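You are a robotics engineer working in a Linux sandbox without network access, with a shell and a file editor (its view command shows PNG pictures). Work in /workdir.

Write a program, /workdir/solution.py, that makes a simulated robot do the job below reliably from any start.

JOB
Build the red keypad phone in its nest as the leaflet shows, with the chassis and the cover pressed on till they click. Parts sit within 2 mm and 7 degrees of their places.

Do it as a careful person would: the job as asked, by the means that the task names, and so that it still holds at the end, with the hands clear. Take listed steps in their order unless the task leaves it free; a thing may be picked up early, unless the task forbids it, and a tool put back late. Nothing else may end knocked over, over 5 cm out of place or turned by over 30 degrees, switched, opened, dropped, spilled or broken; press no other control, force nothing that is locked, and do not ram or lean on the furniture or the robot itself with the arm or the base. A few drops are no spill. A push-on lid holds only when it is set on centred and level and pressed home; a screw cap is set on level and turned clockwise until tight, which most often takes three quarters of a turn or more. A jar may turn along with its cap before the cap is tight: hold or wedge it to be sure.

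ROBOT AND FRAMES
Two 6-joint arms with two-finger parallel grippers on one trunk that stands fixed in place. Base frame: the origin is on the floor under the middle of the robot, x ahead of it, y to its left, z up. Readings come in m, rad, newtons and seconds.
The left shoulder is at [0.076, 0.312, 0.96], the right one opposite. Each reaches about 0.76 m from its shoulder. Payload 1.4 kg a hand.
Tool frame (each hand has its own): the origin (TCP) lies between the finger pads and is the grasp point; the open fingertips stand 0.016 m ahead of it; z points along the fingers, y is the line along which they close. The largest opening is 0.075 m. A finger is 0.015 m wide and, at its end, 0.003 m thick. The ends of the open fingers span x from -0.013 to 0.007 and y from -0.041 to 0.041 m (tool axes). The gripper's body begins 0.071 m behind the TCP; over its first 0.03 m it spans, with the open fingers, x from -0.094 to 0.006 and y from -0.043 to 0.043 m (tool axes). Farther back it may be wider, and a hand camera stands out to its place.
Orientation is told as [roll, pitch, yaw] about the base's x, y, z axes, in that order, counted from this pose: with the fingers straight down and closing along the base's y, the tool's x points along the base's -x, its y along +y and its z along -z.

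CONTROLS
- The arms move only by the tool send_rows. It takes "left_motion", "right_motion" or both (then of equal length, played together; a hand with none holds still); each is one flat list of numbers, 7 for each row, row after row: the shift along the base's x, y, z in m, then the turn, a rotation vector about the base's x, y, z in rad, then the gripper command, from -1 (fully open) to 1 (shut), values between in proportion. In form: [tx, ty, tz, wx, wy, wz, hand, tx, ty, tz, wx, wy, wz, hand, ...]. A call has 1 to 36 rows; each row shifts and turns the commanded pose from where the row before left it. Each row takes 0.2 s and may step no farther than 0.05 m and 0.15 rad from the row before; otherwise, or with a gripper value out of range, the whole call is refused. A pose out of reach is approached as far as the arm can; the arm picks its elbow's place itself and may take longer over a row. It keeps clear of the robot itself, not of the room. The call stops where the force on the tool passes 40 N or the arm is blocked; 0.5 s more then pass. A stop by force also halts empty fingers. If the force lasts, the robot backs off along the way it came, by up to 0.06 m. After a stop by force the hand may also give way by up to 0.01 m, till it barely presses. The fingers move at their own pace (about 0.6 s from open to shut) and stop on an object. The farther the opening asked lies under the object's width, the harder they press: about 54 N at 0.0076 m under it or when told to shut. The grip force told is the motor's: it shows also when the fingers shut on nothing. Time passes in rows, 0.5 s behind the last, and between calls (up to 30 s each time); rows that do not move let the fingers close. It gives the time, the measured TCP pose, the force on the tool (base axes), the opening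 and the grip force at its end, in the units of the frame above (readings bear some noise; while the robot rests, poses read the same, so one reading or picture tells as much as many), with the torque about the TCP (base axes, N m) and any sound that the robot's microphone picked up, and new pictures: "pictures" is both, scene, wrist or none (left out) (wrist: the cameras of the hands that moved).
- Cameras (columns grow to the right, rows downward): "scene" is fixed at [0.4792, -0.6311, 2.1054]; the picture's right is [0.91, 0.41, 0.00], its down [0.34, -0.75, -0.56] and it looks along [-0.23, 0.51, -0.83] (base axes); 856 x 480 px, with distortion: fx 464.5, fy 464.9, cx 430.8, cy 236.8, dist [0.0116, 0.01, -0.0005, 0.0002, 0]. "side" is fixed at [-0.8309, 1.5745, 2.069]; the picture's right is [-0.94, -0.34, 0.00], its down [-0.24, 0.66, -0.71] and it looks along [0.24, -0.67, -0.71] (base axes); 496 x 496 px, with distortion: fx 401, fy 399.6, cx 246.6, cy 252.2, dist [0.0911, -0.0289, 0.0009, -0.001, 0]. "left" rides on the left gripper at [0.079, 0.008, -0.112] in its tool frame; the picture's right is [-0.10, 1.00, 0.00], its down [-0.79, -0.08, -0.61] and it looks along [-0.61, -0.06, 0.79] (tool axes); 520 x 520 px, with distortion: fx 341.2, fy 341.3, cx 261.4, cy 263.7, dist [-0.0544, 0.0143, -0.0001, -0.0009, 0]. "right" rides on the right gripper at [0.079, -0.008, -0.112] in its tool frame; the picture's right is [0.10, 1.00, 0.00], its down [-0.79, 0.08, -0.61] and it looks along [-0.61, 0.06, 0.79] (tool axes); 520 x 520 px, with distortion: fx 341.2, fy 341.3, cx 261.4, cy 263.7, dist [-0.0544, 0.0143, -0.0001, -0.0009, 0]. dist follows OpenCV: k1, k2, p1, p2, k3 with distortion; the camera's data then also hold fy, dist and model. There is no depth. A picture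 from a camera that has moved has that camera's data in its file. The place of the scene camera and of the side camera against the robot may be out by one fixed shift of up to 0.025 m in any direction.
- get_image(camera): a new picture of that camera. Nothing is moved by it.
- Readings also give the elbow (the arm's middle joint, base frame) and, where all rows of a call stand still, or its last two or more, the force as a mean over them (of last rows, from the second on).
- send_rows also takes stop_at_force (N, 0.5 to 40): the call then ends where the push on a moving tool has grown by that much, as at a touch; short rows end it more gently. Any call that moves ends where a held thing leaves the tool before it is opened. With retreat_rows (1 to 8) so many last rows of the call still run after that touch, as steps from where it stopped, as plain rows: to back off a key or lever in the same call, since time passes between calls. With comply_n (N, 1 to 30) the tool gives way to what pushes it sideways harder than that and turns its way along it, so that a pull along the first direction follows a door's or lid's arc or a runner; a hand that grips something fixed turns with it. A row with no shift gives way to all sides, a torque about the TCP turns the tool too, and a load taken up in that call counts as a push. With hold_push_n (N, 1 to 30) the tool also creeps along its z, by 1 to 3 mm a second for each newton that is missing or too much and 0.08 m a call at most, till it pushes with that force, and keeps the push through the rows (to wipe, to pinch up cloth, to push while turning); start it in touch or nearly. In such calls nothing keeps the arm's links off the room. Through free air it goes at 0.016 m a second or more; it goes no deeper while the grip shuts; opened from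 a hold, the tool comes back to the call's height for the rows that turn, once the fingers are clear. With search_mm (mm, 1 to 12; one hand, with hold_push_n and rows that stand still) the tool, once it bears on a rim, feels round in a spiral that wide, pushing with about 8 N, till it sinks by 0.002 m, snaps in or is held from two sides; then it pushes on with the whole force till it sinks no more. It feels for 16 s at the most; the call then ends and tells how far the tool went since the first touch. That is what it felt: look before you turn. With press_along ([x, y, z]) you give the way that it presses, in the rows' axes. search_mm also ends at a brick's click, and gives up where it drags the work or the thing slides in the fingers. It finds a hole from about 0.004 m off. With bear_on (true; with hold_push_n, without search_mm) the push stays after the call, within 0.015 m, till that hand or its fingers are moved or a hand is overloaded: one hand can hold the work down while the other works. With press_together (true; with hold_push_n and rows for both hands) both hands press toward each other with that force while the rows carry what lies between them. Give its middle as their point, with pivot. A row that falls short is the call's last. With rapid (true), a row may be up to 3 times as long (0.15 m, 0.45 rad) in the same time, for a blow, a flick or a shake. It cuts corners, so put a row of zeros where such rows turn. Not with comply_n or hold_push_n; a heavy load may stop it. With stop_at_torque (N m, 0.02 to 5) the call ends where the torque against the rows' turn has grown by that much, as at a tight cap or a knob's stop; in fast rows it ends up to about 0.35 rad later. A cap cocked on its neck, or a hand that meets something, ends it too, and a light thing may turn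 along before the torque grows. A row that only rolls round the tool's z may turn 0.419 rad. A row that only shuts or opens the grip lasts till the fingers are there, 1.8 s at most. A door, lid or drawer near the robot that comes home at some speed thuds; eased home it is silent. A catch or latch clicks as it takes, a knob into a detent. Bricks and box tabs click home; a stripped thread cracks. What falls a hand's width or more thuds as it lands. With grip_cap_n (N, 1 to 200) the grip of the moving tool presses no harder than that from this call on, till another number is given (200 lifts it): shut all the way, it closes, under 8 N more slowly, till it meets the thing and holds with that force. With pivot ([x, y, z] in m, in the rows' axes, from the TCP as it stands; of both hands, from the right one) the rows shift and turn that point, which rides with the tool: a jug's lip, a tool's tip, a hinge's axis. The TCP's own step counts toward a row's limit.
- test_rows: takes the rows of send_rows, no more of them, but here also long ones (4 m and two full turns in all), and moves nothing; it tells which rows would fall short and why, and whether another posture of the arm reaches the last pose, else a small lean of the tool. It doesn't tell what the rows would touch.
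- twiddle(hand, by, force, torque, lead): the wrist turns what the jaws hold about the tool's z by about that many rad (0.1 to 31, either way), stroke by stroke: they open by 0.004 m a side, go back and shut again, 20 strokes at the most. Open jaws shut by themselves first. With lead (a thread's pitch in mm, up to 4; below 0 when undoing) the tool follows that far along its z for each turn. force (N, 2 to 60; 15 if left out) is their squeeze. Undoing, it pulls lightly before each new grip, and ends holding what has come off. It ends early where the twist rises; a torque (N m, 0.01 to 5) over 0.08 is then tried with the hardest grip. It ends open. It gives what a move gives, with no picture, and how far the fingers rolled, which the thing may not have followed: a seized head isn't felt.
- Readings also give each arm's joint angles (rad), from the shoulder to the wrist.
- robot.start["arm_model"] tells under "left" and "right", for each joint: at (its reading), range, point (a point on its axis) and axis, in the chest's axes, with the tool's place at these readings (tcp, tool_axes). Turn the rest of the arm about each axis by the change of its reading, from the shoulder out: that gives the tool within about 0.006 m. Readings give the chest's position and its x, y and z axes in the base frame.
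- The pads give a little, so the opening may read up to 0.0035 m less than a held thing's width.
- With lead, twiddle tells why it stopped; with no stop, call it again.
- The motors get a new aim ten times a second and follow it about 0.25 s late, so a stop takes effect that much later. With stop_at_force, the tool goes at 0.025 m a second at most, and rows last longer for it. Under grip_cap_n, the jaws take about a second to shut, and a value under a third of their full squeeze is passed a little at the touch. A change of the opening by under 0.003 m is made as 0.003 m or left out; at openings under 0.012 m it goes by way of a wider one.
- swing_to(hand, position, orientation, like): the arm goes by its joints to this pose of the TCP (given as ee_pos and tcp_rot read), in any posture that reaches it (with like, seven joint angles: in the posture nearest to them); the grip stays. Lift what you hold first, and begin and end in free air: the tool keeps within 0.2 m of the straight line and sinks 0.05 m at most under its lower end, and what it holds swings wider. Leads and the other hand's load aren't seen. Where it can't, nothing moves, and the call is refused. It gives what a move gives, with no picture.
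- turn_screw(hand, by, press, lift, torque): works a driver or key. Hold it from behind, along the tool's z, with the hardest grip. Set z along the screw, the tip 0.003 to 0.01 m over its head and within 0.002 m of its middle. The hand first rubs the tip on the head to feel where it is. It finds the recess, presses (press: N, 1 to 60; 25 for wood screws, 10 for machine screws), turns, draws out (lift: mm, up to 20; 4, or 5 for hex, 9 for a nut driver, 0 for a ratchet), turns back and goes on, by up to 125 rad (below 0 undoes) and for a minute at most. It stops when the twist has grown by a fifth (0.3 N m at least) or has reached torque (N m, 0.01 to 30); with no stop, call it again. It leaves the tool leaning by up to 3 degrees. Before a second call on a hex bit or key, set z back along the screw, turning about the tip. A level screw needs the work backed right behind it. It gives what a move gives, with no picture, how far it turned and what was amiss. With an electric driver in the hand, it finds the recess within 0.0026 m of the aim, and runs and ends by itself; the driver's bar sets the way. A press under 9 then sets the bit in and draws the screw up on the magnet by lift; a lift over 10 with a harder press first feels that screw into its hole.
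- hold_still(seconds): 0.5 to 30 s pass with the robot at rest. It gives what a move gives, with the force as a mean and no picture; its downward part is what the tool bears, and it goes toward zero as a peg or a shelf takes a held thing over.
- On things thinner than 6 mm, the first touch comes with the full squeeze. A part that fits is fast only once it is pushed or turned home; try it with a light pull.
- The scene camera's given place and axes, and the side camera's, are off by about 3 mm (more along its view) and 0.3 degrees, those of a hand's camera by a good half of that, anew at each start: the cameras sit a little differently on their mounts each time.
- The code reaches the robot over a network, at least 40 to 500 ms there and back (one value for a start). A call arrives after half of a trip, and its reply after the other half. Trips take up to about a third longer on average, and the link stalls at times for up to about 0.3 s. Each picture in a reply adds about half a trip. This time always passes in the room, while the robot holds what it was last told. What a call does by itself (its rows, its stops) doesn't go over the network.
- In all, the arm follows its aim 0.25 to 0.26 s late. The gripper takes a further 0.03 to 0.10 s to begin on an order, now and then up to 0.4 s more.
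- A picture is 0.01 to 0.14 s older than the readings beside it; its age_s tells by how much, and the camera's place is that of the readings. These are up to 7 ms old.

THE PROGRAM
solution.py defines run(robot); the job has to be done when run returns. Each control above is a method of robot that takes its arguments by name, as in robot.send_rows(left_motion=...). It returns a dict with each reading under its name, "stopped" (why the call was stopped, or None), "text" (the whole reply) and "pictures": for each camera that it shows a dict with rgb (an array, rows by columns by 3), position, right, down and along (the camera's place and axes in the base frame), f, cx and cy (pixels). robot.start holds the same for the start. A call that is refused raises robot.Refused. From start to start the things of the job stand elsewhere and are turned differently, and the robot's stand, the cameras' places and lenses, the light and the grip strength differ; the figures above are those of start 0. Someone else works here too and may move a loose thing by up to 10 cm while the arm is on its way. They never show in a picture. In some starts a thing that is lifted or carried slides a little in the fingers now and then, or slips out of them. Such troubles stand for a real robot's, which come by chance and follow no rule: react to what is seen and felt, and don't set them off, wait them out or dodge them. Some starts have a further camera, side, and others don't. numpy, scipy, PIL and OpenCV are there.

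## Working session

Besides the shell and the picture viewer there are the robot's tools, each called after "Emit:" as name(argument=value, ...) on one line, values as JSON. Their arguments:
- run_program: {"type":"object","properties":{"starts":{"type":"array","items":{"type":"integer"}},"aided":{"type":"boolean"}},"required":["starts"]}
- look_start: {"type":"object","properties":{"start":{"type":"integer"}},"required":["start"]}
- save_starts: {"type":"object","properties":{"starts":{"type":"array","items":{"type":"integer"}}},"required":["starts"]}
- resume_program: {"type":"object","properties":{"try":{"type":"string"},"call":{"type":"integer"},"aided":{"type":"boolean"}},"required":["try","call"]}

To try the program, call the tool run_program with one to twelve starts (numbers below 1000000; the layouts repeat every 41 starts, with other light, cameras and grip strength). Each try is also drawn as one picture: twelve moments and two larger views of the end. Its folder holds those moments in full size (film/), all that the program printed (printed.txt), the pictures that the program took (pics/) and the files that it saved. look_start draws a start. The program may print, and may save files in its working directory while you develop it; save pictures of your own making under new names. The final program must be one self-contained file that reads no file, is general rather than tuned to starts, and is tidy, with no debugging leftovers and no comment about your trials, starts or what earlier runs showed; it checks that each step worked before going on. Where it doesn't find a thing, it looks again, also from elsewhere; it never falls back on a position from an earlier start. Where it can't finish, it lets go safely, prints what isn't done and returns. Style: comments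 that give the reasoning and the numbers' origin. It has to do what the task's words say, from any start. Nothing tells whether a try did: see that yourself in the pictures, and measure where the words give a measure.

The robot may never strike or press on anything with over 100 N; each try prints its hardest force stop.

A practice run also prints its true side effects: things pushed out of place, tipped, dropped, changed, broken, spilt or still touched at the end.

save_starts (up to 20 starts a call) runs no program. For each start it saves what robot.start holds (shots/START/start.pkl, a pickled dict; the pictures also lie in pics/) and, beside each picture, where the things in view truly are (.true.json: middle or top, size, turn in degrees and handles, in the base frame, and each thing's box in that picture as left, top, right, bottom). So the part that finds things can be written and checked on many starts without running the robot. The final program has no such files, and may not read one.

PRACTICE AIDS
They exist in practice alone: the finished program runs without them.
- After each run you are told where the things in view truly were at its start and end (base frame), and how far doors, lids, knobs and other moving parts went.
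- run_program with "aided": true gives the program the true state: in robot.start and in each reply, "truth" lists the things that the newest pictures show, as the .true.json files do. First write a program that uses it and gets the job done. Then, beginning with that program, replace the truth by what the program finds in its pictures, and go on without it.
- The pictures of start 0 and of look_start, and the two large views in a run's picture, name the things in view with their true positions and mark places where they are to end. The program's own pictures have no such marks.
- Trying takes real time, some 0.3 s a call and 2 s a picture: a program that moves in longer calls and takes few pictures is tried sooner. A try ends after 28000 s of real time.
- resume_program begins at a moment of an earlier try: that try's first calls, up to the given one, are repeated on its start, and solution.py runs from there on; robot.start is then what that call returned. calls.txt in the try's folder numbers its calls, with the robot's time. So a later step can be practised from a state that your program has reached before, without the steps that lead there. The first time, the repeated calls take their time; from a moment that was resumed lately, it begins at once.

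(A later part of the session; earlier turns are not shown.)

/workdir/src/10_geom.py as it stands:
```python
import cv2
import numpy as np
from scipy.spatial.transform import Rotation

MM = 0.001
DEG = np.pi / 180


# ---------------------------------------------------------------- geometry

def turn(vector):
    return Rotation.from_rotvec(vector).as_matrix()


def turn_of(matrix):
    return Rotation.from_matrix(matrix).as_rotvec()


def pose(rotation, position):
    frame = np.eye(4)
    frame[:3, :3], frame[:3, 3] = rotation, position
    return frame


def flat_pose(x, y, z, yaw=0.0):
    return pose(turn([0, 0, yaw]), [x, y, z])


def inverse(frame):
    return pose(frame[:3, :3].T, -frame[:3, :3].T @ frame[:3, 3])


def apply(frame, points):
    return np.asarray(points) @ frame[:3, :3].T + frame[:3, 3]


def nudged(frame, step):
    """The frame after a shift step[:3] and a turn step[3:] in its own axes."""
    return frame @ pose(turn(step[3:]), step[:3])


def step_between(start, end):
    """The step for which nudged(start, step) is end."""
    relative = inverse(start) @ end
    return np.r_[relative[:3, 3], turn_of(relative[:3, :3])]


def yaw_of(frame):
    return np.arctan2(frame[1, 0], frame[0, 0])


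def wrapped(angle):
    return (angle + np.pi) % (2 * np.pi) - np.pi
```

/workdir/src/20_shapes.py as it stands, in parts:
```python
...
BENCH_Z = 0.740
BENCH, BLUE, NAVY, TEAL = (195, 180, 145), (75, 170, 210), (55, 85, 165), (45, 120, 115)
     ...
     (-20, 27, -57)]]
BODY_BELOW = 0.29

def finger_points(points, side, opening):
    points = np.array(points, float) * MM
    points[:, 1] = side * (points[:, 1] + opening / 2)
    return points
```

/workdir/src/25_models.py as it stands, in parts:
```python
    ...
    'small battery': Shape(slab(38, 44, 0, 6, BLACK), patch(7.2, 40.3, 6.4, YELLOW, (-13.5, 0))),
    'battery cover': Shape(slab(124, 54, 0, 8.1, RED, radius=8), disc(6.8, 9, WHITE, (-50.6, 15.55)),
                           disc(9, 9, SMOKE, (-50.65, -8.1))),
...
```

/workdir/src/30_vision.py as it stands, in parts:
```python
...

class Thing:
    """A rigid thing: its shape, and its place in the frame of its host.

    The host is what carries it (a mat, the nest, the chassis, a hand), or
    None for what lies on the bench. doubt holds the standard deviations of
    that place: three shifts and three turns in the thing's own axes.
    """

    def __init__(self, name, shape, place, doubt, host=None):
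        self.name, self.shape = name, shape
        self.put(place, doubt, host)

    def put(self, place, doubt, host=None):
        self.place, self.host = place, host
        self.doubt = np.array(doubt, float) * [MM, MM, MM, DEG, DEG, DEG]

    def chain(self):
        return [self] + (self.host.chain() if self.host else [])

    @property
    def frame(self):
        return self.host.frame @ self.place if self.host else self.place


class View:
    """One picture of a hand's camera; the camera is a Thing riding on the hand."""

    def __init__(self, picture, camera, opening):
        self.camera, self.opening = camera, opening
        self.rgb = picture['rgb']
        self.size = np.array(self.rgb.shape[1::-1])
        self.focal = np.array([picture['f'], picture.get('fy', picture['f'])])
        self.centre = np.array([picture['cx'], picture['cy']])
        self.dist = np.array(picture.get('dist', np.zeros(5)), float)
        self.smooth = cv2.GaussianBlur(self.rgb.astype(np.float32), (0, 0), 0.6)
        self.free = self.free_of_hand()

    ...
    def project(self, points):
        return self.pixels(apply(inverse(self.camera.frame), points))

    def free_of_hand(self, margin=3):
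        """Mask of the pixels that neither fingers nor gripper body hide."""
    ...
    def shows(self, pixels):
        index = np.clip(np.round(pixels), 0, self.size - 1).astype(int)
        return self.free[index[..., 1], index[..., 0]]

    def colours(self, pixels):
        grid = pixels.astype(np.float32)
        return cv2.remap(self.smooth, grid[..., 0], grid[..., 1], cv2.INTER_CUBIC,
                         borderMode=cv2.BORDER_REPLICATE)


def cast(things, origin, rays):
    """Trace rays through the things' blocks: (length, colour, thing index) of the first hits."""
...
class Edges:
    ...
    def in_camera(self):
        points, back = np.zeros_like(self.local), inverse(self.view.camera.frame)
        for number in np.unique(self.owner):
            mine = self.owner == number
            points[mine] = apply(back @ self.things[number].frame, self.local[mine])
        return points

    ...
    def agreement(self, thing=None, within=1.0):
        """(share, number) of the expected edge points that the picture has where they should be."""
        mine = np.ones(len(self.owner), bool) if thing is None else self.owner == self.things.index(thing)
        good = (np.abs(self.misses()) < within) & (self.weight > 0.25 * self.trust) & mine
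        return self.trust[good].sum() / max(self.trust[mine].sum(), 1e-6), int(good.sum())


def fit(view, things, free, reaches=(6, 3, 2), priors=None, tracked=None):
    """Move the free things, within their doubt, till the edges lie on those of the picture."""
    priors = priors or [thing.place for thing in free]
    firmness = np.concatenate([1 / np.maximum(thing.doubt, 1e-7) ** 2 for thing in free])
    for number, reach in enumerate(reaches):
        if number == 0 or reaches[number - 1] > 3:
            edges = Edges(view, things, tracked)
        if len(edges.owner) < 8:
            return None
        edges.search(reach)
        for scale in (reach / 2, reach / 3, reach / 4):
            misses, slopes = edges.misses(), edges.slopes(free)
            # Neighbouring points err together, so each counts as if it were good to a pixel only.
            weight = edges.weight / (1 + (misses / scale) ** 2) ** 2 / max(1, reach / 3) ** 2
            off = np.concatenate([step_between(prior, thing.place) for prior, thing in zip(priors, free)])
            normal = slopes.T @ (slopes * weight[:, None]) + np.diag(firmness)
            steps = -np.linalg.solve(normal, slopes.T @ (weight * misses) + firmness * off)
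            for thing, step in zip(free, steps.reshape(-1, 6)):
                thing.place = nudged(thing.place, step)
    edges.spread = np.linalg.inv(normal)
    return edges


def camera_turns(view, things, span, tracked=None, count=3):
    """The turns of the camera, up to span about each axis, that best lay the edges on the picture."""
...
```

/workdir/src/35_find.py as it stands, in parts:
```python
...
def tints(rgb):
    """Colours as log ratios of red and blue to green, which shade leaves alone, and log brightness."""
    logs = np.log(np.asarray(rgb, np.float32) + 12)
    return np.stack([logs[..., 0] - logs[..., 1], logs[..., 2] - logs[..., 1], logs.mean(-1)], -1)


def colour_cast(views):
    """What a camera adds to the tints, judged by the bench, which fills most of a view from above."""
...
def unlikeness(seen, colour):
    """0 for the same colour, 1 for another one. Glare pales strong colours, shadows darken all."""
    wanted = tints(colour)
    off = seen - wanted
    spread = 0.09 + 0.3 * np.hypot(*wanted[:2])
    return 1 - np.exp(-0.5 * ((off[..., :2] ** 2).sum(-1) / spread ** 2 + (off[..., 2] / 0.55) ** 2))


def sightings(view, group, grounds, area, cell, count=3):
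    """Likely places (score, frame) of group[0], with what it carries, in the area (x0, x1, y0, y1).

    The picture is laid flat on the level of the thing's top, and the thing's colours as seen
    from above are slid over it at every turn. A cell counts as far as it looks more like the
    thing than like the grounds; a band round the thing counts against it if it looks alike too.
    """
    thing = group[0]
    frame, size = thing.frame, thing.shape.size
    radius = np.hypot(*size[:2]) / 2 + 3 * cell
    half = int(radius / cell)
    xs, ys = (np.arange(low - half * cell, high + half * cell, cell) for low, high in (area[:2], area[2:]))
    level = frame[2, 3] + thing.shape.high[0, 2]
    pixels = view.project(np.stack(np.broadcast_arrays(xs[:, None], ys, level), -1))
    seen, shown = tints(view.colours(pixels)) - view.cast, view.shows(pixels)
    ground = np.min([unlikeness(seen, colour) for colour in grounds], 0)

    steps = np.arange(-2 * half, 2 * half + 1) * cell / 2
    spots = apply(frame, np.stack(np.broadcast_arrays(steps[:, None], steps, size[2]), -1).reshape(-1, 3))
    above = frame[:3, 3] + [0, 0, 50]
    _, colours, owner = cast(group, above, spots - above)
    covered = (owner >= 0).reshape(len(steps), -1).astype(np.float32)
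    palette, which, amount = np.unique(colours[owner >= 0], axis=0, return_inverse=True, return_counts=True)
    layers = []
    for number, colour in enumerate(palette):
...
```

View /workdir/view/p.png

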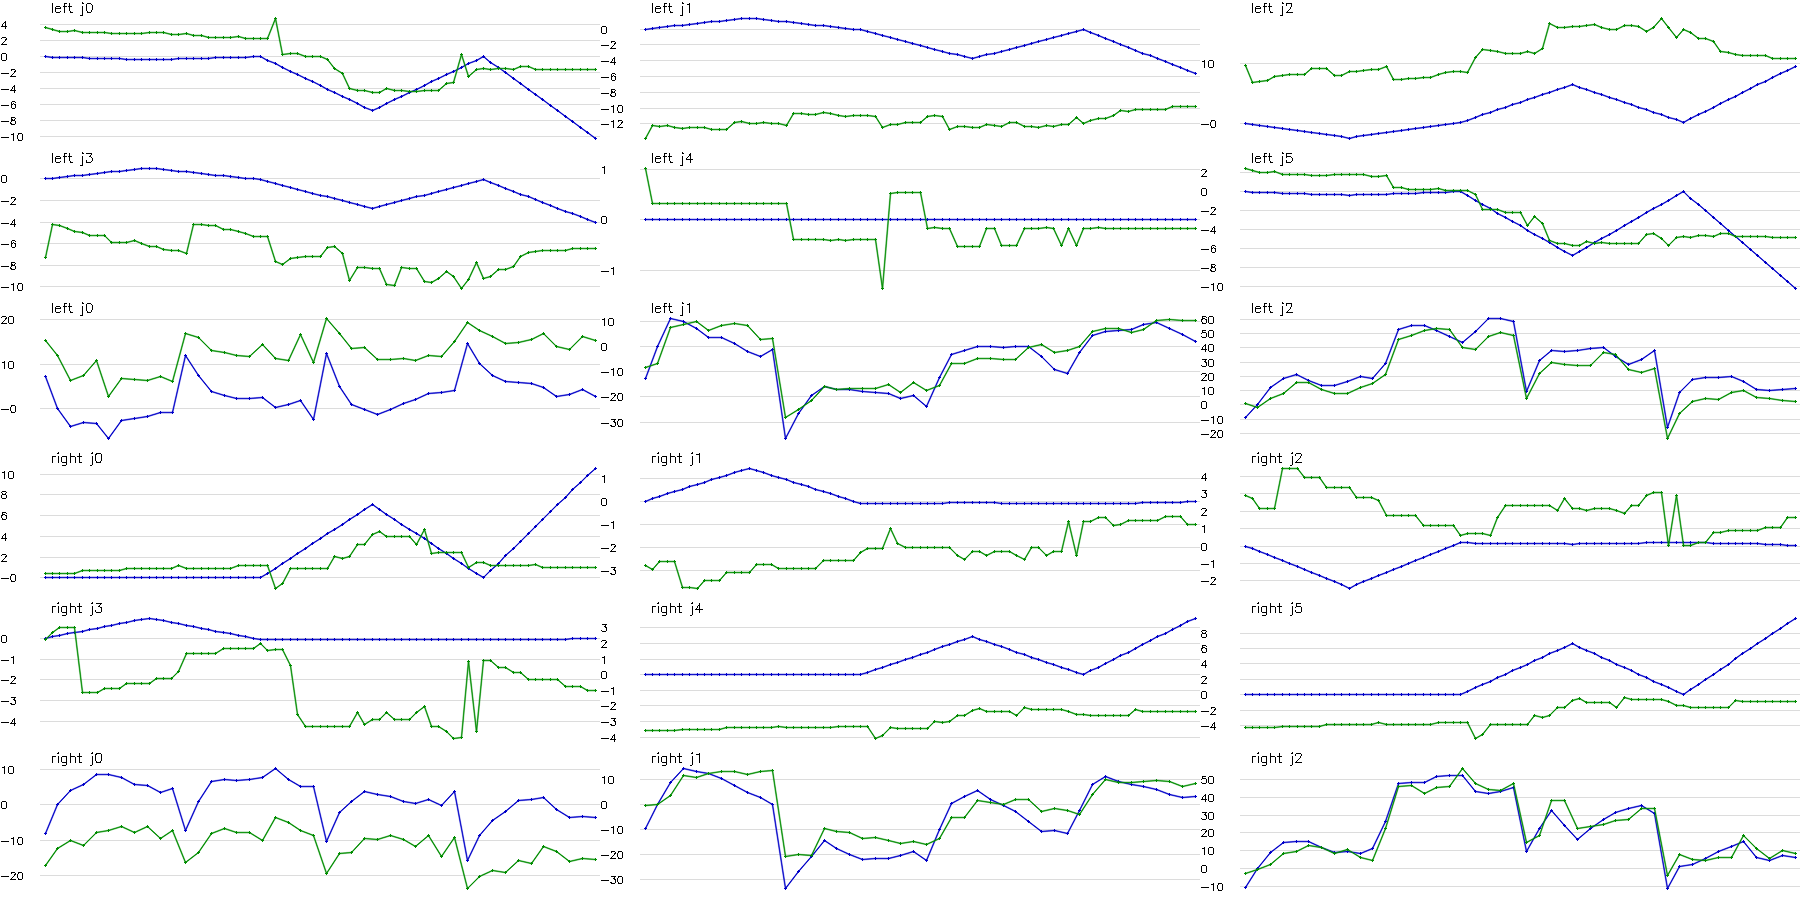

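```bash
cd /workdir; python3 - <<'EOF'
s=open('/workdir/src/30_vision.py').read()
old=s[s.index("class Thing:"):s.index("class View:")]
new='''class Thing:
    """A rigid thing: its shape, and its place in the frame of its host.

    The host is what carries it (a mat, the nest, the chassis, a hand), or None for what lies
    on the bench. Pictures may move the place away from the expected one as far as the doubt
    allows: the standard deviations of three shifts (mm) and three turns (degrees), in its own axes.
    """

    def __init__(self, name, shape, place, doubt=SURE, host=None):
        self.name, self.shape = name, shape
        self.put(place, doubt, host)

    def put(self, place, doubt, host=None):
        self.place, self.expected, self.host = place, place, host
        self.doubt = np.array(doubt, float) * [MM, MM, MM, DEG, DEG, DEG]

    def chain(self):
        return [self] + (self.host.chain() if self.host else [])

    @property
    def frame(self):
        return self.host.frame @ self.place if self.host else self.place


'''
s=s.replace(old,"SURE = (0, 0, 0, 0, 0, 0)\n\n\n"+new)
s=s.replace("def fit(view, things, free, reaches=(6, 3, 2), priors=None, tracked=None):","def fit(view, things, free, reaches, tracked=None):")
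s=s.replace("    priors = priors or [thing.place for thing in free]\n","")
s=s.replace("[step_between(prior, thing.place) for prior, thing in zip(priors, free)]","[step_between(thing.expected, thing.place) for thing in free]")
s=s.replace("self.camera, self.opening = camera, opening\n","self.camera, self.opening, self.cast = camera, opening, np.zeros(3)\n")
open('/workdir/src/30_vision.py','w').write(s)
EOF
cat > src/40_arm.py <<'EOF'


# -------------------------------------------------------------------- arms

DOWN = np.diag([-1.0, 1.0, -1.0])       # the tool's axes at roll = pitch = yaw = 0
JOINTS = [0, 1, 3, 4, 5, 6]             # the third of the seven readings is no joint
FULL_OPENING = 0.075
TRAVEL_Z = BENCH_Z + 0.075              # the TCP's height between places: the tips pass 30 mm over the phone
# How far a joint's command runs ahead before the joint follows (friction, and play in the base joint).
SLACK = np.array([6.0, 9.0, 5.5, 5.0, 4.5, 4.0]) * 1e-3


class Trouble(Exception):
    """A step didn't work."""


def tool_axes(yaw, lean=0.0):
    """Fingers down, closing along y at yaw 0, and leaning away from the camera about the closing axis."""
    return turn([0, 0, yaw]) @ turn([0, -lean, 0]) @ DOWN


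def raised(frame, height):
    return flat_pose(0, 0, height) @ frame


def line(start, end, pace, least=1):
    """Frames from start (left out) to end, at most pace metres and 0.12 rad apart."""
    shift, swing = end[:3, 3] - start[:3, 3], turn_of(end[:3, :3] @ start[:3, :3].T)
    count = max(least, int(np.ceil(max(np.linalg.norm(shift) / pace, np.linalg.norm(swing) / 0.12))))
    return [pose(turn(swing * share) @ start[:3, :3], start[:3, 3] + shift * share)
            for share in np.arange(1, count + 1) / count]


class Arm:
    """One arm: its kinematics, its readings, and where its hand truly is."""

    def __init__(self, robot, side):
        self.robot, self.side = robot, side
        start, model = robot.start, robot.start['arm_model'][side]
        chest = pose(np.array(start['chest axes']).T, start['chest position'])
        self.zero, self.limits = np.array(model['at'])[JOINTS], np.array(model['range'])[JOINTS]
        self.pivots = apply(chest, np.array(model['point'])[JOINTS])
        axes = np.array(model['axis'])[JOINTS] @ chest[:3, :3].T
        self.axes = axes / np.linalg.norm(axes, axis=1, keepdims=True)
        self.tool = chest @ pose(nearest_turn(np.array(model['tool_axes']).T), model['tcp'])
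        self.hand = Thing(side + ' hand', None, np.eye(4))
        self.error = np.zeros(6)
        self.note(start)
        picture = start['pictures'][side]
        lens = pose(nearest_turn(np.c_[picture['right'], picture['down'], picture['along']]), picture['position'])
        self.camera = Thing(side + ' camera', None, inverse(self.read) @ lens, SURE, self.hand)
        self.cast = np.zeros(3)
        self.aim, self.grip, self.strain = self.read, -1.0, np.zeros(6)

    def forward(self, joints):
        """The tool's frame at these joint angles, and its motion per joint (shift over turn)."""
        frame, axes, pivots = np.eye(4), [], []
        for axis, pivot, rotation in zip(self.axes, self.pivots, turn(self.axes * (joints - self.zero)[:, None])):
            axes.append(frame[:3, :3] @ axis)
            pivots.append(apply(frame, pivot))
            frame = frame @ pose(rotation, pivot - rotation @ pivot)
        frame = frame @ self.tool
        return frame, np.c_[np.cross(axes, frame[:3, 3] - pivots), axes].T

    def solve(self, frame):
        """The joint angles for a tool frame, elbow up, or None if it is out of reach."""
        joints = np.array([0, 0.7, 1.4, 0.8, np.pi / 2, 0])
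        heading = wrapped(yaw_of(flat_pose(0, 0, 0)) + np.arctan2(*(frame[:2, 3] - self.pivots[0, :2])[::-1]))
        joints[0] = heading * self.axes[0, 2]
        rest = self.forward(joints)
        joints[5] = wrapped(yaw_of(frame) - yaw_of(rest[0])) * np.sign(rest[1][5, 5])
        for _ in range(25):
            now, motion = self.forward(joints)
            miss = np.r_[frame[:3, 3] - now[:3, 3], turn_of(frame[:3, :3] @ now[:3, :3].T)]
            if np.abs(miss).max() < 1e-5:
                return joints
            step = motion.T @ np.linalg.solve(motion @ motion.T + 1e-6 * np.eye(6), miss)
            joints = np.clip(joints + step * min(1, 0.5 / np.abs(step).max()), *self.limits.T)
        return None

    def room(self, frame):
        """How far (rad) the joints stay from their limits and the elbow from straight, at a true pose."""
        joints = self.solve(self.read_of(frame))
        if joints is None:
            return -1.0
        return min((joints - self.limits[:, 0]).min(), (self.limits[:, 1] - joints).min(), (joints[2] - 0.4) / 2)

    # The hand's error against its reading is nearly constant in the upright plane of the arm.

    def plane(self, frame):
        return turn([0, 0, np.arctan2(*(frame[:2, 3] - self.pivots[0, :2])[::-1])])

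    def true_of(self, read, sign=1):
        plane, error = self.plane(read), sign * self.error
        return pose(turn(plane @ error[3:]) @ read[:3, :3], read[:3, 3] + plane @ error[:3])

    def read_of(self, true):
        return self.true_of(true, -1)

    def learn_error(self):
        plane, true = self.plane(self.read), self.hand.place
        self.error = np.r_[(true[:3, 3] - self.read[:3, 3]) @ plane, turn_of(true[:3, :3] @ self.read[:3, :3].T) @ plane]

    def note(self, reply):
        self.reply, self.opening = reply, reply[self.side + '_opening']
        self.read = pose(Rotation.from_euler('xyz', reply[self.side + '_tcp_rot']).as_matrix() @ DOWN,
                         reply[self.side + '_ee_pos'])
        self.hand.place = self.true_of(self.read)

    def send(self, aims, opening=None, **options):
        """Command these frames, one a row, and return the view at the end."""
        if opening is not None:
            self.grip = float(np.clip(1 - 2 * opening / FULL_OPENING, -1, 1))
        for first in range(0, len(aims), 36):
            rows = []
            for aim in aims[first:first + 36]:
                # The robot takes rows to 0.1 mm, so the running sum is kept of the rounded ones.
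                row = np.round(np.r_[aim[:3, 3] - self.aim[:3, 3], turn_of(aim[:3, :3] @ self.aim[:3, :3].T)], 4)
                self.aim = pose(turn(row[3:]) @ self.aim[:3, :3], self.aim[:3, 3] + row[:3])
                rows += row.tolist() + [self.grip]
            last = first + 36 >= len(aims)
            reply = self.robot.send_rows(**{self.side + '_motion': rows, 'pictures': 'wrist' if last else 'none', **options})
            self.note(reply)
            if reply['stopped'] or 'out of reach' in reply['text']:
                self.aim = self.read
                break
        return reply

    def view(self):
        picture = self.reply['pictures'].get(self.side) or self.robot.get_image(camera=self.side)['pictures'][self.side]
        view = View(picture, self.camera, self.opening)
        view.cast = self.cast
        return view

    def route(self, target):
        """Frames up to the travel height, across by the joints, and down to the true pose target."""
        end = self.read_of(target)
        if np.linalg.norm(step_between(self.aim, end) * [1, 1, 0, 0.03, 0.03, 0.03]) < 0.02:
            return line(self.aim, end, 0.02)
        up, over = (raised(frame, max(0, TRAVEL_Z - frame[2, 3])) for frame in (self.aim, end))
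        first, last = self.solve(up), self.solve(over)
        if first is None or last is None:
            raise Trouble('out of reach')
        count = int(max(np.linalg.norm(over[:3, 3] - up[:3, 3]) / 0.036,
                        (np.abs(last - first) @ [1, 0, 0.3, 0.5, 0.5, 1]) / 0.125)) + 2
        frames = line(self.aim, up, 0.015) if up[2, 3] > self.aim[2, 3] else []
        for share in np.arange(1, count + 1) / count:
            frame = self.forward(first + (last - first) * share)[0]
            frame = raised(frame, max(0, TRAVEL_Z - frame[2, 3]))
            frames += line(frames[-1] if frames else self.aim, frame, 0.045)
        return frames + (line(over, end, 0.015, 2) if over[2, 3] > end[2, 3] else [])

    def travel(self, target, opening=None, **options):
        aims = self.route(target)
        ways = np.diff([self.solve(frame) for frame in ([self.aim] + aims)[-2:]], axis=0)[0]
        self.strain = np.clip(ways / SLACK / 2, -1, 1)
        return self.send(aims + aims[-1:], opening, **options)

    def adjust(self, target, opening=None, **options):
        """A small move of the hand to the true pose target.

        A joint that is to move against the way it is strained gets its slack added, so that
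        all joints set off together and the hand goes straight.
        """
        true, commanded = self.hand.place, self.solve(self.aim)
        if commanded is None:
            raise Trouble('out of reach')
        wanted, now = self.solve(self.read_of(target)), self.solve(self.read)
        if wanted is None or now is None:
            raise Trouble('out of reach')
        way = wanted - now
        want = np.tanh(way / 0.002)
        taken_up = 0.7 * (want - self.strain) * np.abs(want)
        self.strain = self.strain + taken_up / 0.7
        start = commanded + taken_up * SLACK
        count = 2 + int(np.linalg.norm(target[:3, 3] - true[:3, 3]) / 0.005 + np.abs(way).max() / 0.08)
        aims = [self.forward(start + way * share)[0] for share in np.arange(1, count + 1) / count]
        return self.send(aims + aims[-1:], opening, **options)
EOF
sed -i 's/heading = wrapped(yaw_of(flat_pose(0, 0, 0)) + np.arctan2(\*(frame\[:2, 3\] - self.pivots\[0, :2\])\[::-1\]))/heading = np.arctan2(*(frame[:2, 3] - self.pivots[0, :2])[::-1])/' src/40_arm.py
cat >> src/10_geom.py <<'EOF'


def nearest_turn(matrix):
    left, _, right = np.linalg.svd(matrix)
    return left @ right
EOF
python3 - <<'EOF'
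import pickle,numpy as np
for s in (0,4,7):
    st=pickle.load(open(f'/workdir/shots/{s}/start.pkl','rb'))
    print([k for k in st.keys()] if s==0 else '', st['chest axes'], st['chest position'])
    for side in('left','right'):
        m=st['arm_model'][side]; print(side,m['at'],m['axis'][0],m['axis'][1],m['tcp'],st[side+'_joint angles'])
EOF
```

```text
['stopped', 'text', 'clock', 'left_ee_pos', 'left_tcp_rot', 'left_force', 'left_torque', 'left_opening', 'left_grip_force', 'left_joint angles', 'left_elbow', 'right_ee_pos', 'right_tcp_rot', 'right_force', 'right_torque', 'right_opening', 'right_grip_force', 'right_joint angles', 'right_elbow', 'chest position', 'chest axes', 'pictures', 'arm_model'] [[1.0, 0.0, 0.0], [0.0, 1.0, 0.0], [0.0, 0.0, 1.0]] [-0.0002, 0.0001, 0.96]
left [-0.62221, 0.09809, 0.0, 1.82509, 1.2151, 1.58685, -0.61942] [0.0, 0.0, -1.0] [-0.5829, 0.8126, 0.0] [0.256, 0.4753, -0.0055] [-0.623, 0.098, 0.0, 1.826, 1.215, 1.587, -0.62]
right [-0.58451, 0.42987, 0.0, 1.39766, 1.30428, 1.58144, -0.58137] [0.0, 0.0, 1.0] [0.5518, 0.834, 0.0] [0.3358, -0.5135, -0.0046] [-0.585, 0.429, 0.0, 1.398, 1.304, 1.581, -0.581]
 [[1.0, 0.0, 0.0], [0.0, 1.0, 0.0], [0.0, 0.0, 1.0]] [0.0, 0.0001, 0.9601]
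left [0.69202, 0.14172, 0.0, 1.54322, 1.46049, 1.56451, 0.68906] [0.0, 0.0, -1.0] [0.6381, 0.7699, 0.0] [0.2514, 0.1037, 0.0531] [0.693, 0.141, 0.0, 1.543, 1.461, 1.564, 0.689]
right [0.47997, 0.17296, 0.0, 1.5975, 1.36956, 1.56469, 0.48119] [0.0, 0.0, 1.0] [-0.4618, 0.887, 0.0] [0.2975, -0.1523, 0.0301] [0.48, 0.173, 0.0, 1.597, 1.37, 1.566, 0.482]
 [[1.0, 0.0, 0.0], [0.0, 1.0, 0.0], [0.0, 0.0, 1.0]] [0.0002, -0.0, 0.9601]
left [0.59167, 0.36931, 0.0, 1.48475, 1.28509, 1.56608, 0.59202] [0.0, 0.0, -1.0] [0.5578, 0.83, 0.0] [0.3209, 0.0941, -0.005] [0.592, 0.37, 0.0, 1.485, 1.285, 1.566, 0.592]
right [-0.71646, 0.42569, 0.0, 1.4015, 1.3062, 1.58336, -0.71349] [0.0, 0.0, 1.0] [0.6568, 0.7541, 0.0] [0.3036, -0.5531, -0.0038] [-0.717, 0.426, 0.0, 1.401, 1.306, 1.583, -0.714]
```

```bash
cd /workdir; cat >> src/35_find.py <<'EOF'


def settle_camera(views):
    """Correct the camera's place on the hand by the outline of the open fingers in these views."""
    view, camera = views[0], views[0].camera
    # The dark fingers stay put while the ground changes, so the brightest picture shows them clean.
    bright = np.max([other.smooth.max(2) for other in views], 0)
    corners = np.array([finger_points(FINGER_OUTLINE, side, view.opening) for side in (-1, 1)])
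    spots = [(a, b, share) for a, b, count in ((0, 1, 5), (1, 2, 25), (3, 4, 20), (4, 5, 15), (0, 3, 2))
             for share in np.linspace(0.15, 0.8, count)]
    points = np.concatenate([[side[a] + (side[b] - side[a]) * share for a, b, share in spots] for side in corners])
    ahead = points + 1e-3 * np.concatenate([[side[b] - side[a] for a, b, _ in spots] for side in corners])
    inner = np.repeat([finger_points([(0, 2, -10)], side, view.opening)[0] for side in (-1, 1)], len(spots), 0)
    given, step = camera.place, np.zeros(6)
    firmness = np.repeat([1 / (1.5 * MM) ** 2, 1 / (0.17 * DEG) ** 2], 3)

    def shown(where, step):
        return view.pixels(apply(inverse(nudged(given, step)), where))

    for reach in (14, 10, 8, 6, 4, 3, 2, 2):
        pixels = shown(points, step)
        normal = (shown(ahead, step) - pixels)[:, ::-1] * [-1, 1]
        normal *= np.sign(((pixels - shown(inner, step)) * normal).sum(1, keepdims=True))
        normal /= np.linalg.norm(normal, axis=1, keepdims=True)
        across = np.arange(-reach, reach + 0.01, 0.25)
        grid = (pixels[:, None] + normal[:, None] * across[:, None]).astype(np.float32)
        profile = cv2.remap(bright, grid[..., 0], grid[..., 1], cv2.INTER_CUBIC)
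        rise = np.gradient(profile, axis=1) * (profile < 170)
        peak = np.maximum(rise - 0.7 * rise.max(1, keepdims=True), 0) + 1e-9
        peak *= np.abs(across - across[rise.argmax(1), None]) < 1.5
        misses = -(peak * across).sum(1) / peak.sum(1)
        weight = 4 * (rise.max(1) > 4) / (1 + (misses / (reach / 8 + 0.1)) ** 2)
        slopes = np.stack([((shown(points, step + 1e-5 * unit) - pixels) * normal).sum(1) / 1e-5 for unit in np.eye(6)], 1)
        step -= np.linalg.solve(slopes.T @ (slopes * weight[:, None]) + np.diag(firmness),
                                slopes.T @ (weight * misses) + firmness * step)
    camera.put(nudged(given, step), SURE, camera.host)
    for other in views:
        other.free = other.free_of_hand()
EOF
python3 - <<'EOF'
s=open('/workdir/src/20_shapes.py').read()
s=s.replace("BODY_BELOW = 0.29","FINGER_OUTLINE = [(5.39, 0, 15.09), (-6.28, 0, 15.08), (-35.6, 0, -25), (6.26, 2.51, 15.56), (6.35, 7.35, -12.16),\n                  (6.74, 20.63, -45)]\nBODY_BELOW = 0.29")
open('/workdir/src/20_shapes.py','w').write(s)
EOF
cat > src/50_world.py <<'EOF'


# --------------------------------------------------------------- the bench

BENCH_AREA = (0.14, 0.76, -0.52, 0.52)
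# Where a hand's camera looks from when it searches: x, y (for the left hand), z and lean.
LOOKOUTS = [(0.24, 0.22, 1.0, -5), (0.36, 0.2, 1.0, 0), (0.5, 0.3, 0.93, 10), (0.5, 0.12, 0.93, 10),
            (0.24, 0.05, 0.97, -5), (0.26, 0.38, 0.97, -5), (0.38, 0.02, 0.95, 0)]
PARKED = (0.27, 0.4, 0.95)
ON_RISER = (0.4, 0.4, 0.05, 0.1, 0.1, 0.7)
LYING = (0, 0, 1.5, 2, 2, 0)            # on the bench, on a mat, or aslant on its edge


class World:
    """What is known of the things on the bench, and the looking that keeps it true."""

    def __init__(self, robot):
        self.arms = {side: Arm(robot, side) for side in ('left', 'right')}
        self.things = {name: Thing(name, shape, flat_pose(0, 0, BENCH_Z)) for name, shape in SHAPES.items()}
        for mat, kit in KITS.items():
            for name, spot in kit.items():
                self[name].put(flat_pose(*np.array([*spot, RISER_TOP]) * MM), ON_RISER, self[mat])
        self.known, self.fixes = [], {}

    def __getitem__(self, name):
        return self.things[name]

    def group(self, host):
        """The host and all that it carries."""
        return sorted((thing for thing in self.things.values() if host in thing.chain()), key=lambda thing: thing is not host)

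    def park(self, arm):
        x, y, z = PARKED
        arm.travel(pose(tool_axes(0), [x, y * np.sign(arm.pivots[0, 1]), z]), pictures='none')

    def lookout(self, arm, number):
        x, y, z, lean = LOOKOUTS[number]
        arm.travel(pose(tool_axes(0, lean * DEG), [x, y * np.sign(arm.pivots[0, 1]), z]), FULL_OPENING)
        view = arm.view()
        view.read = arm.read
        return view

    def survey(self):
        """Find the mats, the nest, the chassis and the cover."""
        views = []
        for side, arm in self.arms.items():
            self.make_way(arm)
            mine = [self.lookout(arm, number) for number in (0, 1)]
            settle_camera(mine)
            arm.cast = colour_cast(mine)
            for view in mine:
                view.cast = arm.cast
            self.find(self[side + ' mat'], [(arm, view) for view in mine], [arm], first=True)
            views += [(arm, view) for view in mine]
        for name in ('nest', 'chassis', 'battery cover'):
            self.find(self[name], views, list(self.arms.values())[::-1])

    def make_way(self, arm):
        """Park the other arm if it is on this side of its shoulder."""
        for other in self.arms.values():
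            if other is not arm and (other.read[1, 3] * np.sign(other.pivots[0, 1]) < 0.33 or other.read[2, 3] < 0.9):
                self.park(other)

    def find(self, thing, views, arms, first=False):
        """Search the views for the thing, and then new ones from the other lookouts."""
        if self.spot(thing, views, BENCH_AREA, first):
            return
        for number in list(range(2, len(LOOKOUTS))) + [1, 0]:
            for arm in arms:
                self.make_way(arm)
                if self.spot(thing, [(arm, self.lookout(arm, number))], BENCH_AREA, first):
                    return
        raise Trouble(f'the {thing.name} is not to be seen')

    def spot(self, thing, views, area, first=False):
        """Put a loose thing where the views show it best; False if none shows it well."""
        group = self.group(thing)
        others = [other for other in self.known if other not in group]
        cell = np.clip(np.hypot(*thing.shape.size[:2]) / 45, 1 * MM, 5 * MM)
        trials = []
        for arm, view in views:
            arm.hand.put(arm.true_of(view.read), SURE)
            thing.put(flat_pose(0, 0, BENCH_Z), SURE)
            found = sightings(view, group, others, area, cell)
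            trials += [(score, place, arm, view) for score, place in found]
        best = None
        for _, place, arm, view in sorted(trials, key=lambda trial: -trial[0])[:2 if first else 6]:
            for half_turn in (0,) if first else (0, np.pi):
                # Before its first fix a hand's tilt is some degrees out; only then is it fitted too.
                arm.hand.put(arm.true_of(view.read), (5, 5, 5, 4, 4, 2) if first else (0, 0, 2, 0.3, 0.3, 0))
                lying = (1.5, 1.5, 1.5) if thing.name not in (*KITS, 'nest') else (0, 0, 0)
                thing.put(place @ flat_pose(0, 0, lying[0] * MM, half_turn), (40, 40, *lying, 15))
                edges = fit(view, group + others, [arm.hand, thing], (12, 9, 6, 4, 3, 2), group)
                share, count = edges.agreement() if edges else (0, 0)
                merit = share ** 2 * np.sqrt(count)
                note('spot', thing.name, arm.side, thing.place[:3, 3], yaw_of(thing.place) / DEG, share, count)
                if share > 0.6 and count > 30 and (best is None or merit > best[0]):
                    best = merit, thing.place, arm, view, arm.hand.place
        if best is not None:
            _, place, arm, view, arm.hand.place = best
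            thing.put(place, SURE if thing.name in (*KITS, 'nest') else LYING)
            self.known = others + group
            if first:
                arm.learn_error(view.read)
        for arm, _ in views:
            arm.note(arm.reply)
        return best is not None

    def attend(self, arm, root):
        """Take up the hand's error as it was last seen at this root."""
        if (arm.side, root.name) in self.fixes:
            arm.error = self.fixes[arm.side, root.name][1]
            arm.note(arm.reply)

    def look(self, arm, root):
        """Fix the hand, what it holds and what the root carries by the newest picture."""
        view, hand = arm.view(), arm.hand
        ground = [thing for thing in self.known if root in thing.chain()]
        tracked = ground + [thing for thing in self.known if hand in thing.chain()]
        free = [hand] + [thing for thing in tracked if thing.doubt.any()]
        last = self.fixes.get((arm.side, root.name))
        moved = step_between(last[0], arm.read) if last else np.ones(6)
        far = min(1, np.linalg.norm(moved[:3]) / 0.4 + np.linalg.norm(moved[3:]) / 6)
        hand.put(arm.true_of(arm.read), np.repeat([1.5 + 9 * far, 0.25 + far], 3))
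        before = [thing.place for thing in free]
        best = None
        for wide in (False, True):
            if wide and best and best[1].agreement()[0] > (0.6 if far < 0.1 else 0.85):
                break
            for thing, place in zip(free, before):
                thing.place = place
            for swing in camera_turns(view, self.known, (4 + 4 * far) * DEG, ground, 2) if wide else [np.zeros(3)]:
                for thing, place in zip(free, before):
                    thing.place = place
                hand.place = hand.place @ arm.camera.place @ pose(turn(swing), np.zeros(3)) @ inverse(arm.camera.place)
                edges = fit(view, self.known, [hand], (9, 6, 4), ground) and fit(view, self.known, free, (4, 2.5, 2), tracked)
                if edges and (best is None or edges.agreement()[1] > best[0]):
                    best = edges.agreement()[1], edges, [thing.place for thing in free]
        for thing, place in zip(free, best[2] if best else before):
            thing.place = place
        edges = best[1] if best else None
        record(self, arm, root, view, edges)
        if edges is None or edges.agreement()[0] < 0.4 or edges.agreement()[1] < 30:
            for thing, place in zip(free, before):
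                thing.place = place
            return None
        arm.learn_error(arm.read)
        self.fixes[arm.side, root.name] = arm.read, arm.error
        return edges
EOF
python3 - <<'EOF'
s=open('/workdir/src/40_arm.py').read()
s=s.replace('''    def learn_error(self):
        plane, true = self.plane(self.read), self.hand.place
        self.error = np.r_[(true[:3, 3] - self.read[:3, 3]) @ plane, turn_of(true[:3, :3] @ self.read[:3, :3].T) @ plane]''','''    def learn_error(self, read):
        plane, true = self.plane(read), self.hand.place
        self.error = np.r_[(true[:3, 3] - read[:3, 3]) @ plane, turn_of(true[:3, :3] @ read[:3, :3].T) @ plane]''')
open('/workdir/src/40_arm.py','w').write(s)
s=open('/workdir/src/35_find.py').read()
s=s.replace("def sightings(view, group, grounds, area, cell, count=3):","def sightings(view, group, others, area, cell, count=3):")
s=s.replace('''    pixels = view.project(np.stack(np.broadcast_arrays(xs[:, None], ys, level), -1))
    seen, shown = tints(view.colours(pixels)) - view.cast, view.shows(pixels)
    ground = np.min([unlikeness(seen, colour) for colour in grounds], 0)
''','''    grid = np.stack(np.broadcast_arrays(xs[:, None], ys, level), -1)
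    pixels, eye = view.project(grid), view.camera.frame[:3, 3]
    seen, shown = tints(view.colours(pixels)) - view.cast, view.shows(pixels)
    behind = cast(others, eye, (grid - eye).reshape(-1, 3))[1].reshape(grid.shape)
    grounds = [behind, BENCH] + [BLUE] * bool(others and thing.name not in KITS)
    ground = np.min([unlikeness(seen, colour) for colour in grounds], 0)
''')
s=s.replace("spread = 0.09 + 0.3 * np.hypot(*wanted[:2])","spread = 0.09 + 0.3 * np.hypot(wanted[..., 0], wanted[..., 1])")
open('/workdir/src/35_find.py','w').write(s)
EOF
cat > tools/lib.py <<'EOF'
import pickle,sys,glob,json,time; sys.path.insert(0,'/workdir/tools')
for f in sorted(glob.glob('/workdir/src/[1-8]*.py')): exec(compile(open(f).read(),f,'exec'))
np.set_printoptions(precision=2,suppress=True,linewidth=200)
def note(*a): pass
def record(*a): pass
def truths(s):
    T={}
    for f in glob.glob(f'/workdir/shots/{s%41}/pics/*.true.json'):
        for t in json.load(open(f))['things']: T[t['name']]=t
    return T
def draw(v,e,sc=2,crop=None):
    im=cv2.resize(v.rgb[...,::-1],None,fx=sc,fy=sc,interpolation=cv2.INTER_CUBIC)
    if e is not None:
        u=v.pixels(e.in_camera()); r=e.misses()
        for a,b,w,t in zip(u,r,e.weight,e.trust):
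            c=(0,255,0) if abs(b)<1 and w>.25*t else ((255,0,255) if w>.25*t else (255,255,0))
            cv2.circle(im,tuple((((a+.5)*sc-.5)*8).astype(int)),4+sc*2,c,-1,cv2.LINE_AA,3)
    if crop: im=im[crop[1]*sc:crop[3]*sc,crop[0]*sc:crop[2]*sc]
    return np.ascontiguousarray(im[::-1,::-1])
def sheet(name,ims,n):
    ims=list(ims)
    while len(ims)%n: ims.append(ims[0]*0)
    cv2.imwrite('/workdir/view/'+name,np.vstack([np.hstack(ims[i:i+n]) for i in range(0,len(ims),n)]))
EOF
cat > tools/d2.py <<'EOF'
import lib; from lib import *
class Fake:
    def __init__(s,st): s.start=st
for r in sorted(glob.glob('runs/009*')):
    s=int(r.split('start')[1])
    if len(sys.argv)>1 and str(s) not in sys.argv[1:]: continue
    l=pickle.load(open(r+'/log.pkl','rb')); T=truths(s)
    W=World(Fake(pickle.load(open(f'shots/{s}/start.pkl','rb'))))
    def lookout(arm,n):
        if n>2: raise Trouble('no more')
        arm.note(l[n]); v=arm.view(); v.read=arm.read; return v
    W.lookout=lookout; W.make_way=lambda a:0
    if len(sys.argv)>1: lib.note=lambda *a:print('   ',*[np.round(x,3) if not isinstance(x,str) else x for x in a])
    t0=time.time()
    try: W.survey()
    except Trouble as e: print('TROUBLE',e)
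    print(s,f'{time.time()-t0:.1f}s',W['nest'].frame[:2,3]*1000,round(yaw_of(W['nest'].frame)/DEG,1),*[f"| {n[:7]} {(W[n].frame[:2,3]-T[n]['centre'][:2])*1000} {wrapped(yaw_of(W[n].frame)-T[n]['yaw']*DEG)/DEG:.0f}" for n in('main board','small battery','chassis','battery cover')])
EOF
python3 tools/d2.py
```

```text
0 28.6s [480.6   58.78] -89.1 | main bo [-1.55  1.73] 2 | small b [-1.26 -1.03] 1 | chassis [-4.23 -1.01] 1 | battery [ 1.21 -1.66] 1
1 28.0s [428.66 113.91] -89.0 | main bo [-3.48 -5.53] 2 | small b [-3.35  2.95] 1 | chassis [ 2.15 -7.45] 2 | battery [ 9.81 -7.39] 2
10 31.1s [499.93  52.74] -93.4 | main bo [ 1.91 -0.18] -0 | small b [ 5.74 -9.94] -4 | chassis [14.47  0.47] -4 | battery [-2.73 -0.51] -4
12 27.7s [390.88 -40.66] -88.3 | main bo [ 1.37 -1.25] 2 | small b [1.6  0.96] 1 | chassis [-0.92  0.84] 0 | battery [-3.35  1.75] 0
2 32.1s [385.27   6.03] -91.0 | main bo [1.5  0.58] -3 | small b [ 0.95 -4.42] -0 | chassis [ 0.37 -1.13] -1 | battery [-4.46 -6.65] -1
3 26.1s [383.17  58.63] -90.7 | main bo [-0.94 -3.26] -0 | small b [-0.12 -3.42] 1 | chassis [-1.28 -1.96] 1 | battery [-5.35 -0.68] 1
33 32.2s [492.65   4.47] -92.6 | main bo [-0.55  2.62] 1 | small b [ 0.75 -7.48] -3 | chassis [-6.08 -1.75] -4 | battery [ -7.92 -15.45] -3
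5 26.3s [393.22  13.89] -88.0 | main bo [0.18 6.74] 1 | small b [-1.79  3.79] 1 | chassis [8.6  5.68] 1 | battery [3.47 0.41] 1
6 27.9s [391.59 -88.69] -93.4 | main bo [0.05 2.81] 1 | small b [-0.48  1.65] -3 | chassis [-8.8   2.42] -4 | battery [6.56 0.2 ] 1
7 26.4s [438.93   8.25] -90.8 | main bo [ 1.09 -5.12] -1 | small b [ 0.77 -4.17] -1 | chassis [ 1.02 -3.28] -0 | battery [-1.66 -3.17] -0
8 27.5s [389.15 -88.07] -93.1 | main bo [ 2.56 -3.82] 1 | small b [-5.75  1.12] -4 | chassis [3.91 1.6 ] -6 | battery [-11.38   3.68] -3
9 25.4s [458.74 -26.44] -84.2 | main bo [5.35 9.84] 5 | small b [ 1.04 -6.45] -3 | chassis [-3.22 -4.32] -3 | battery [ 3.18 -4.34] -2
```

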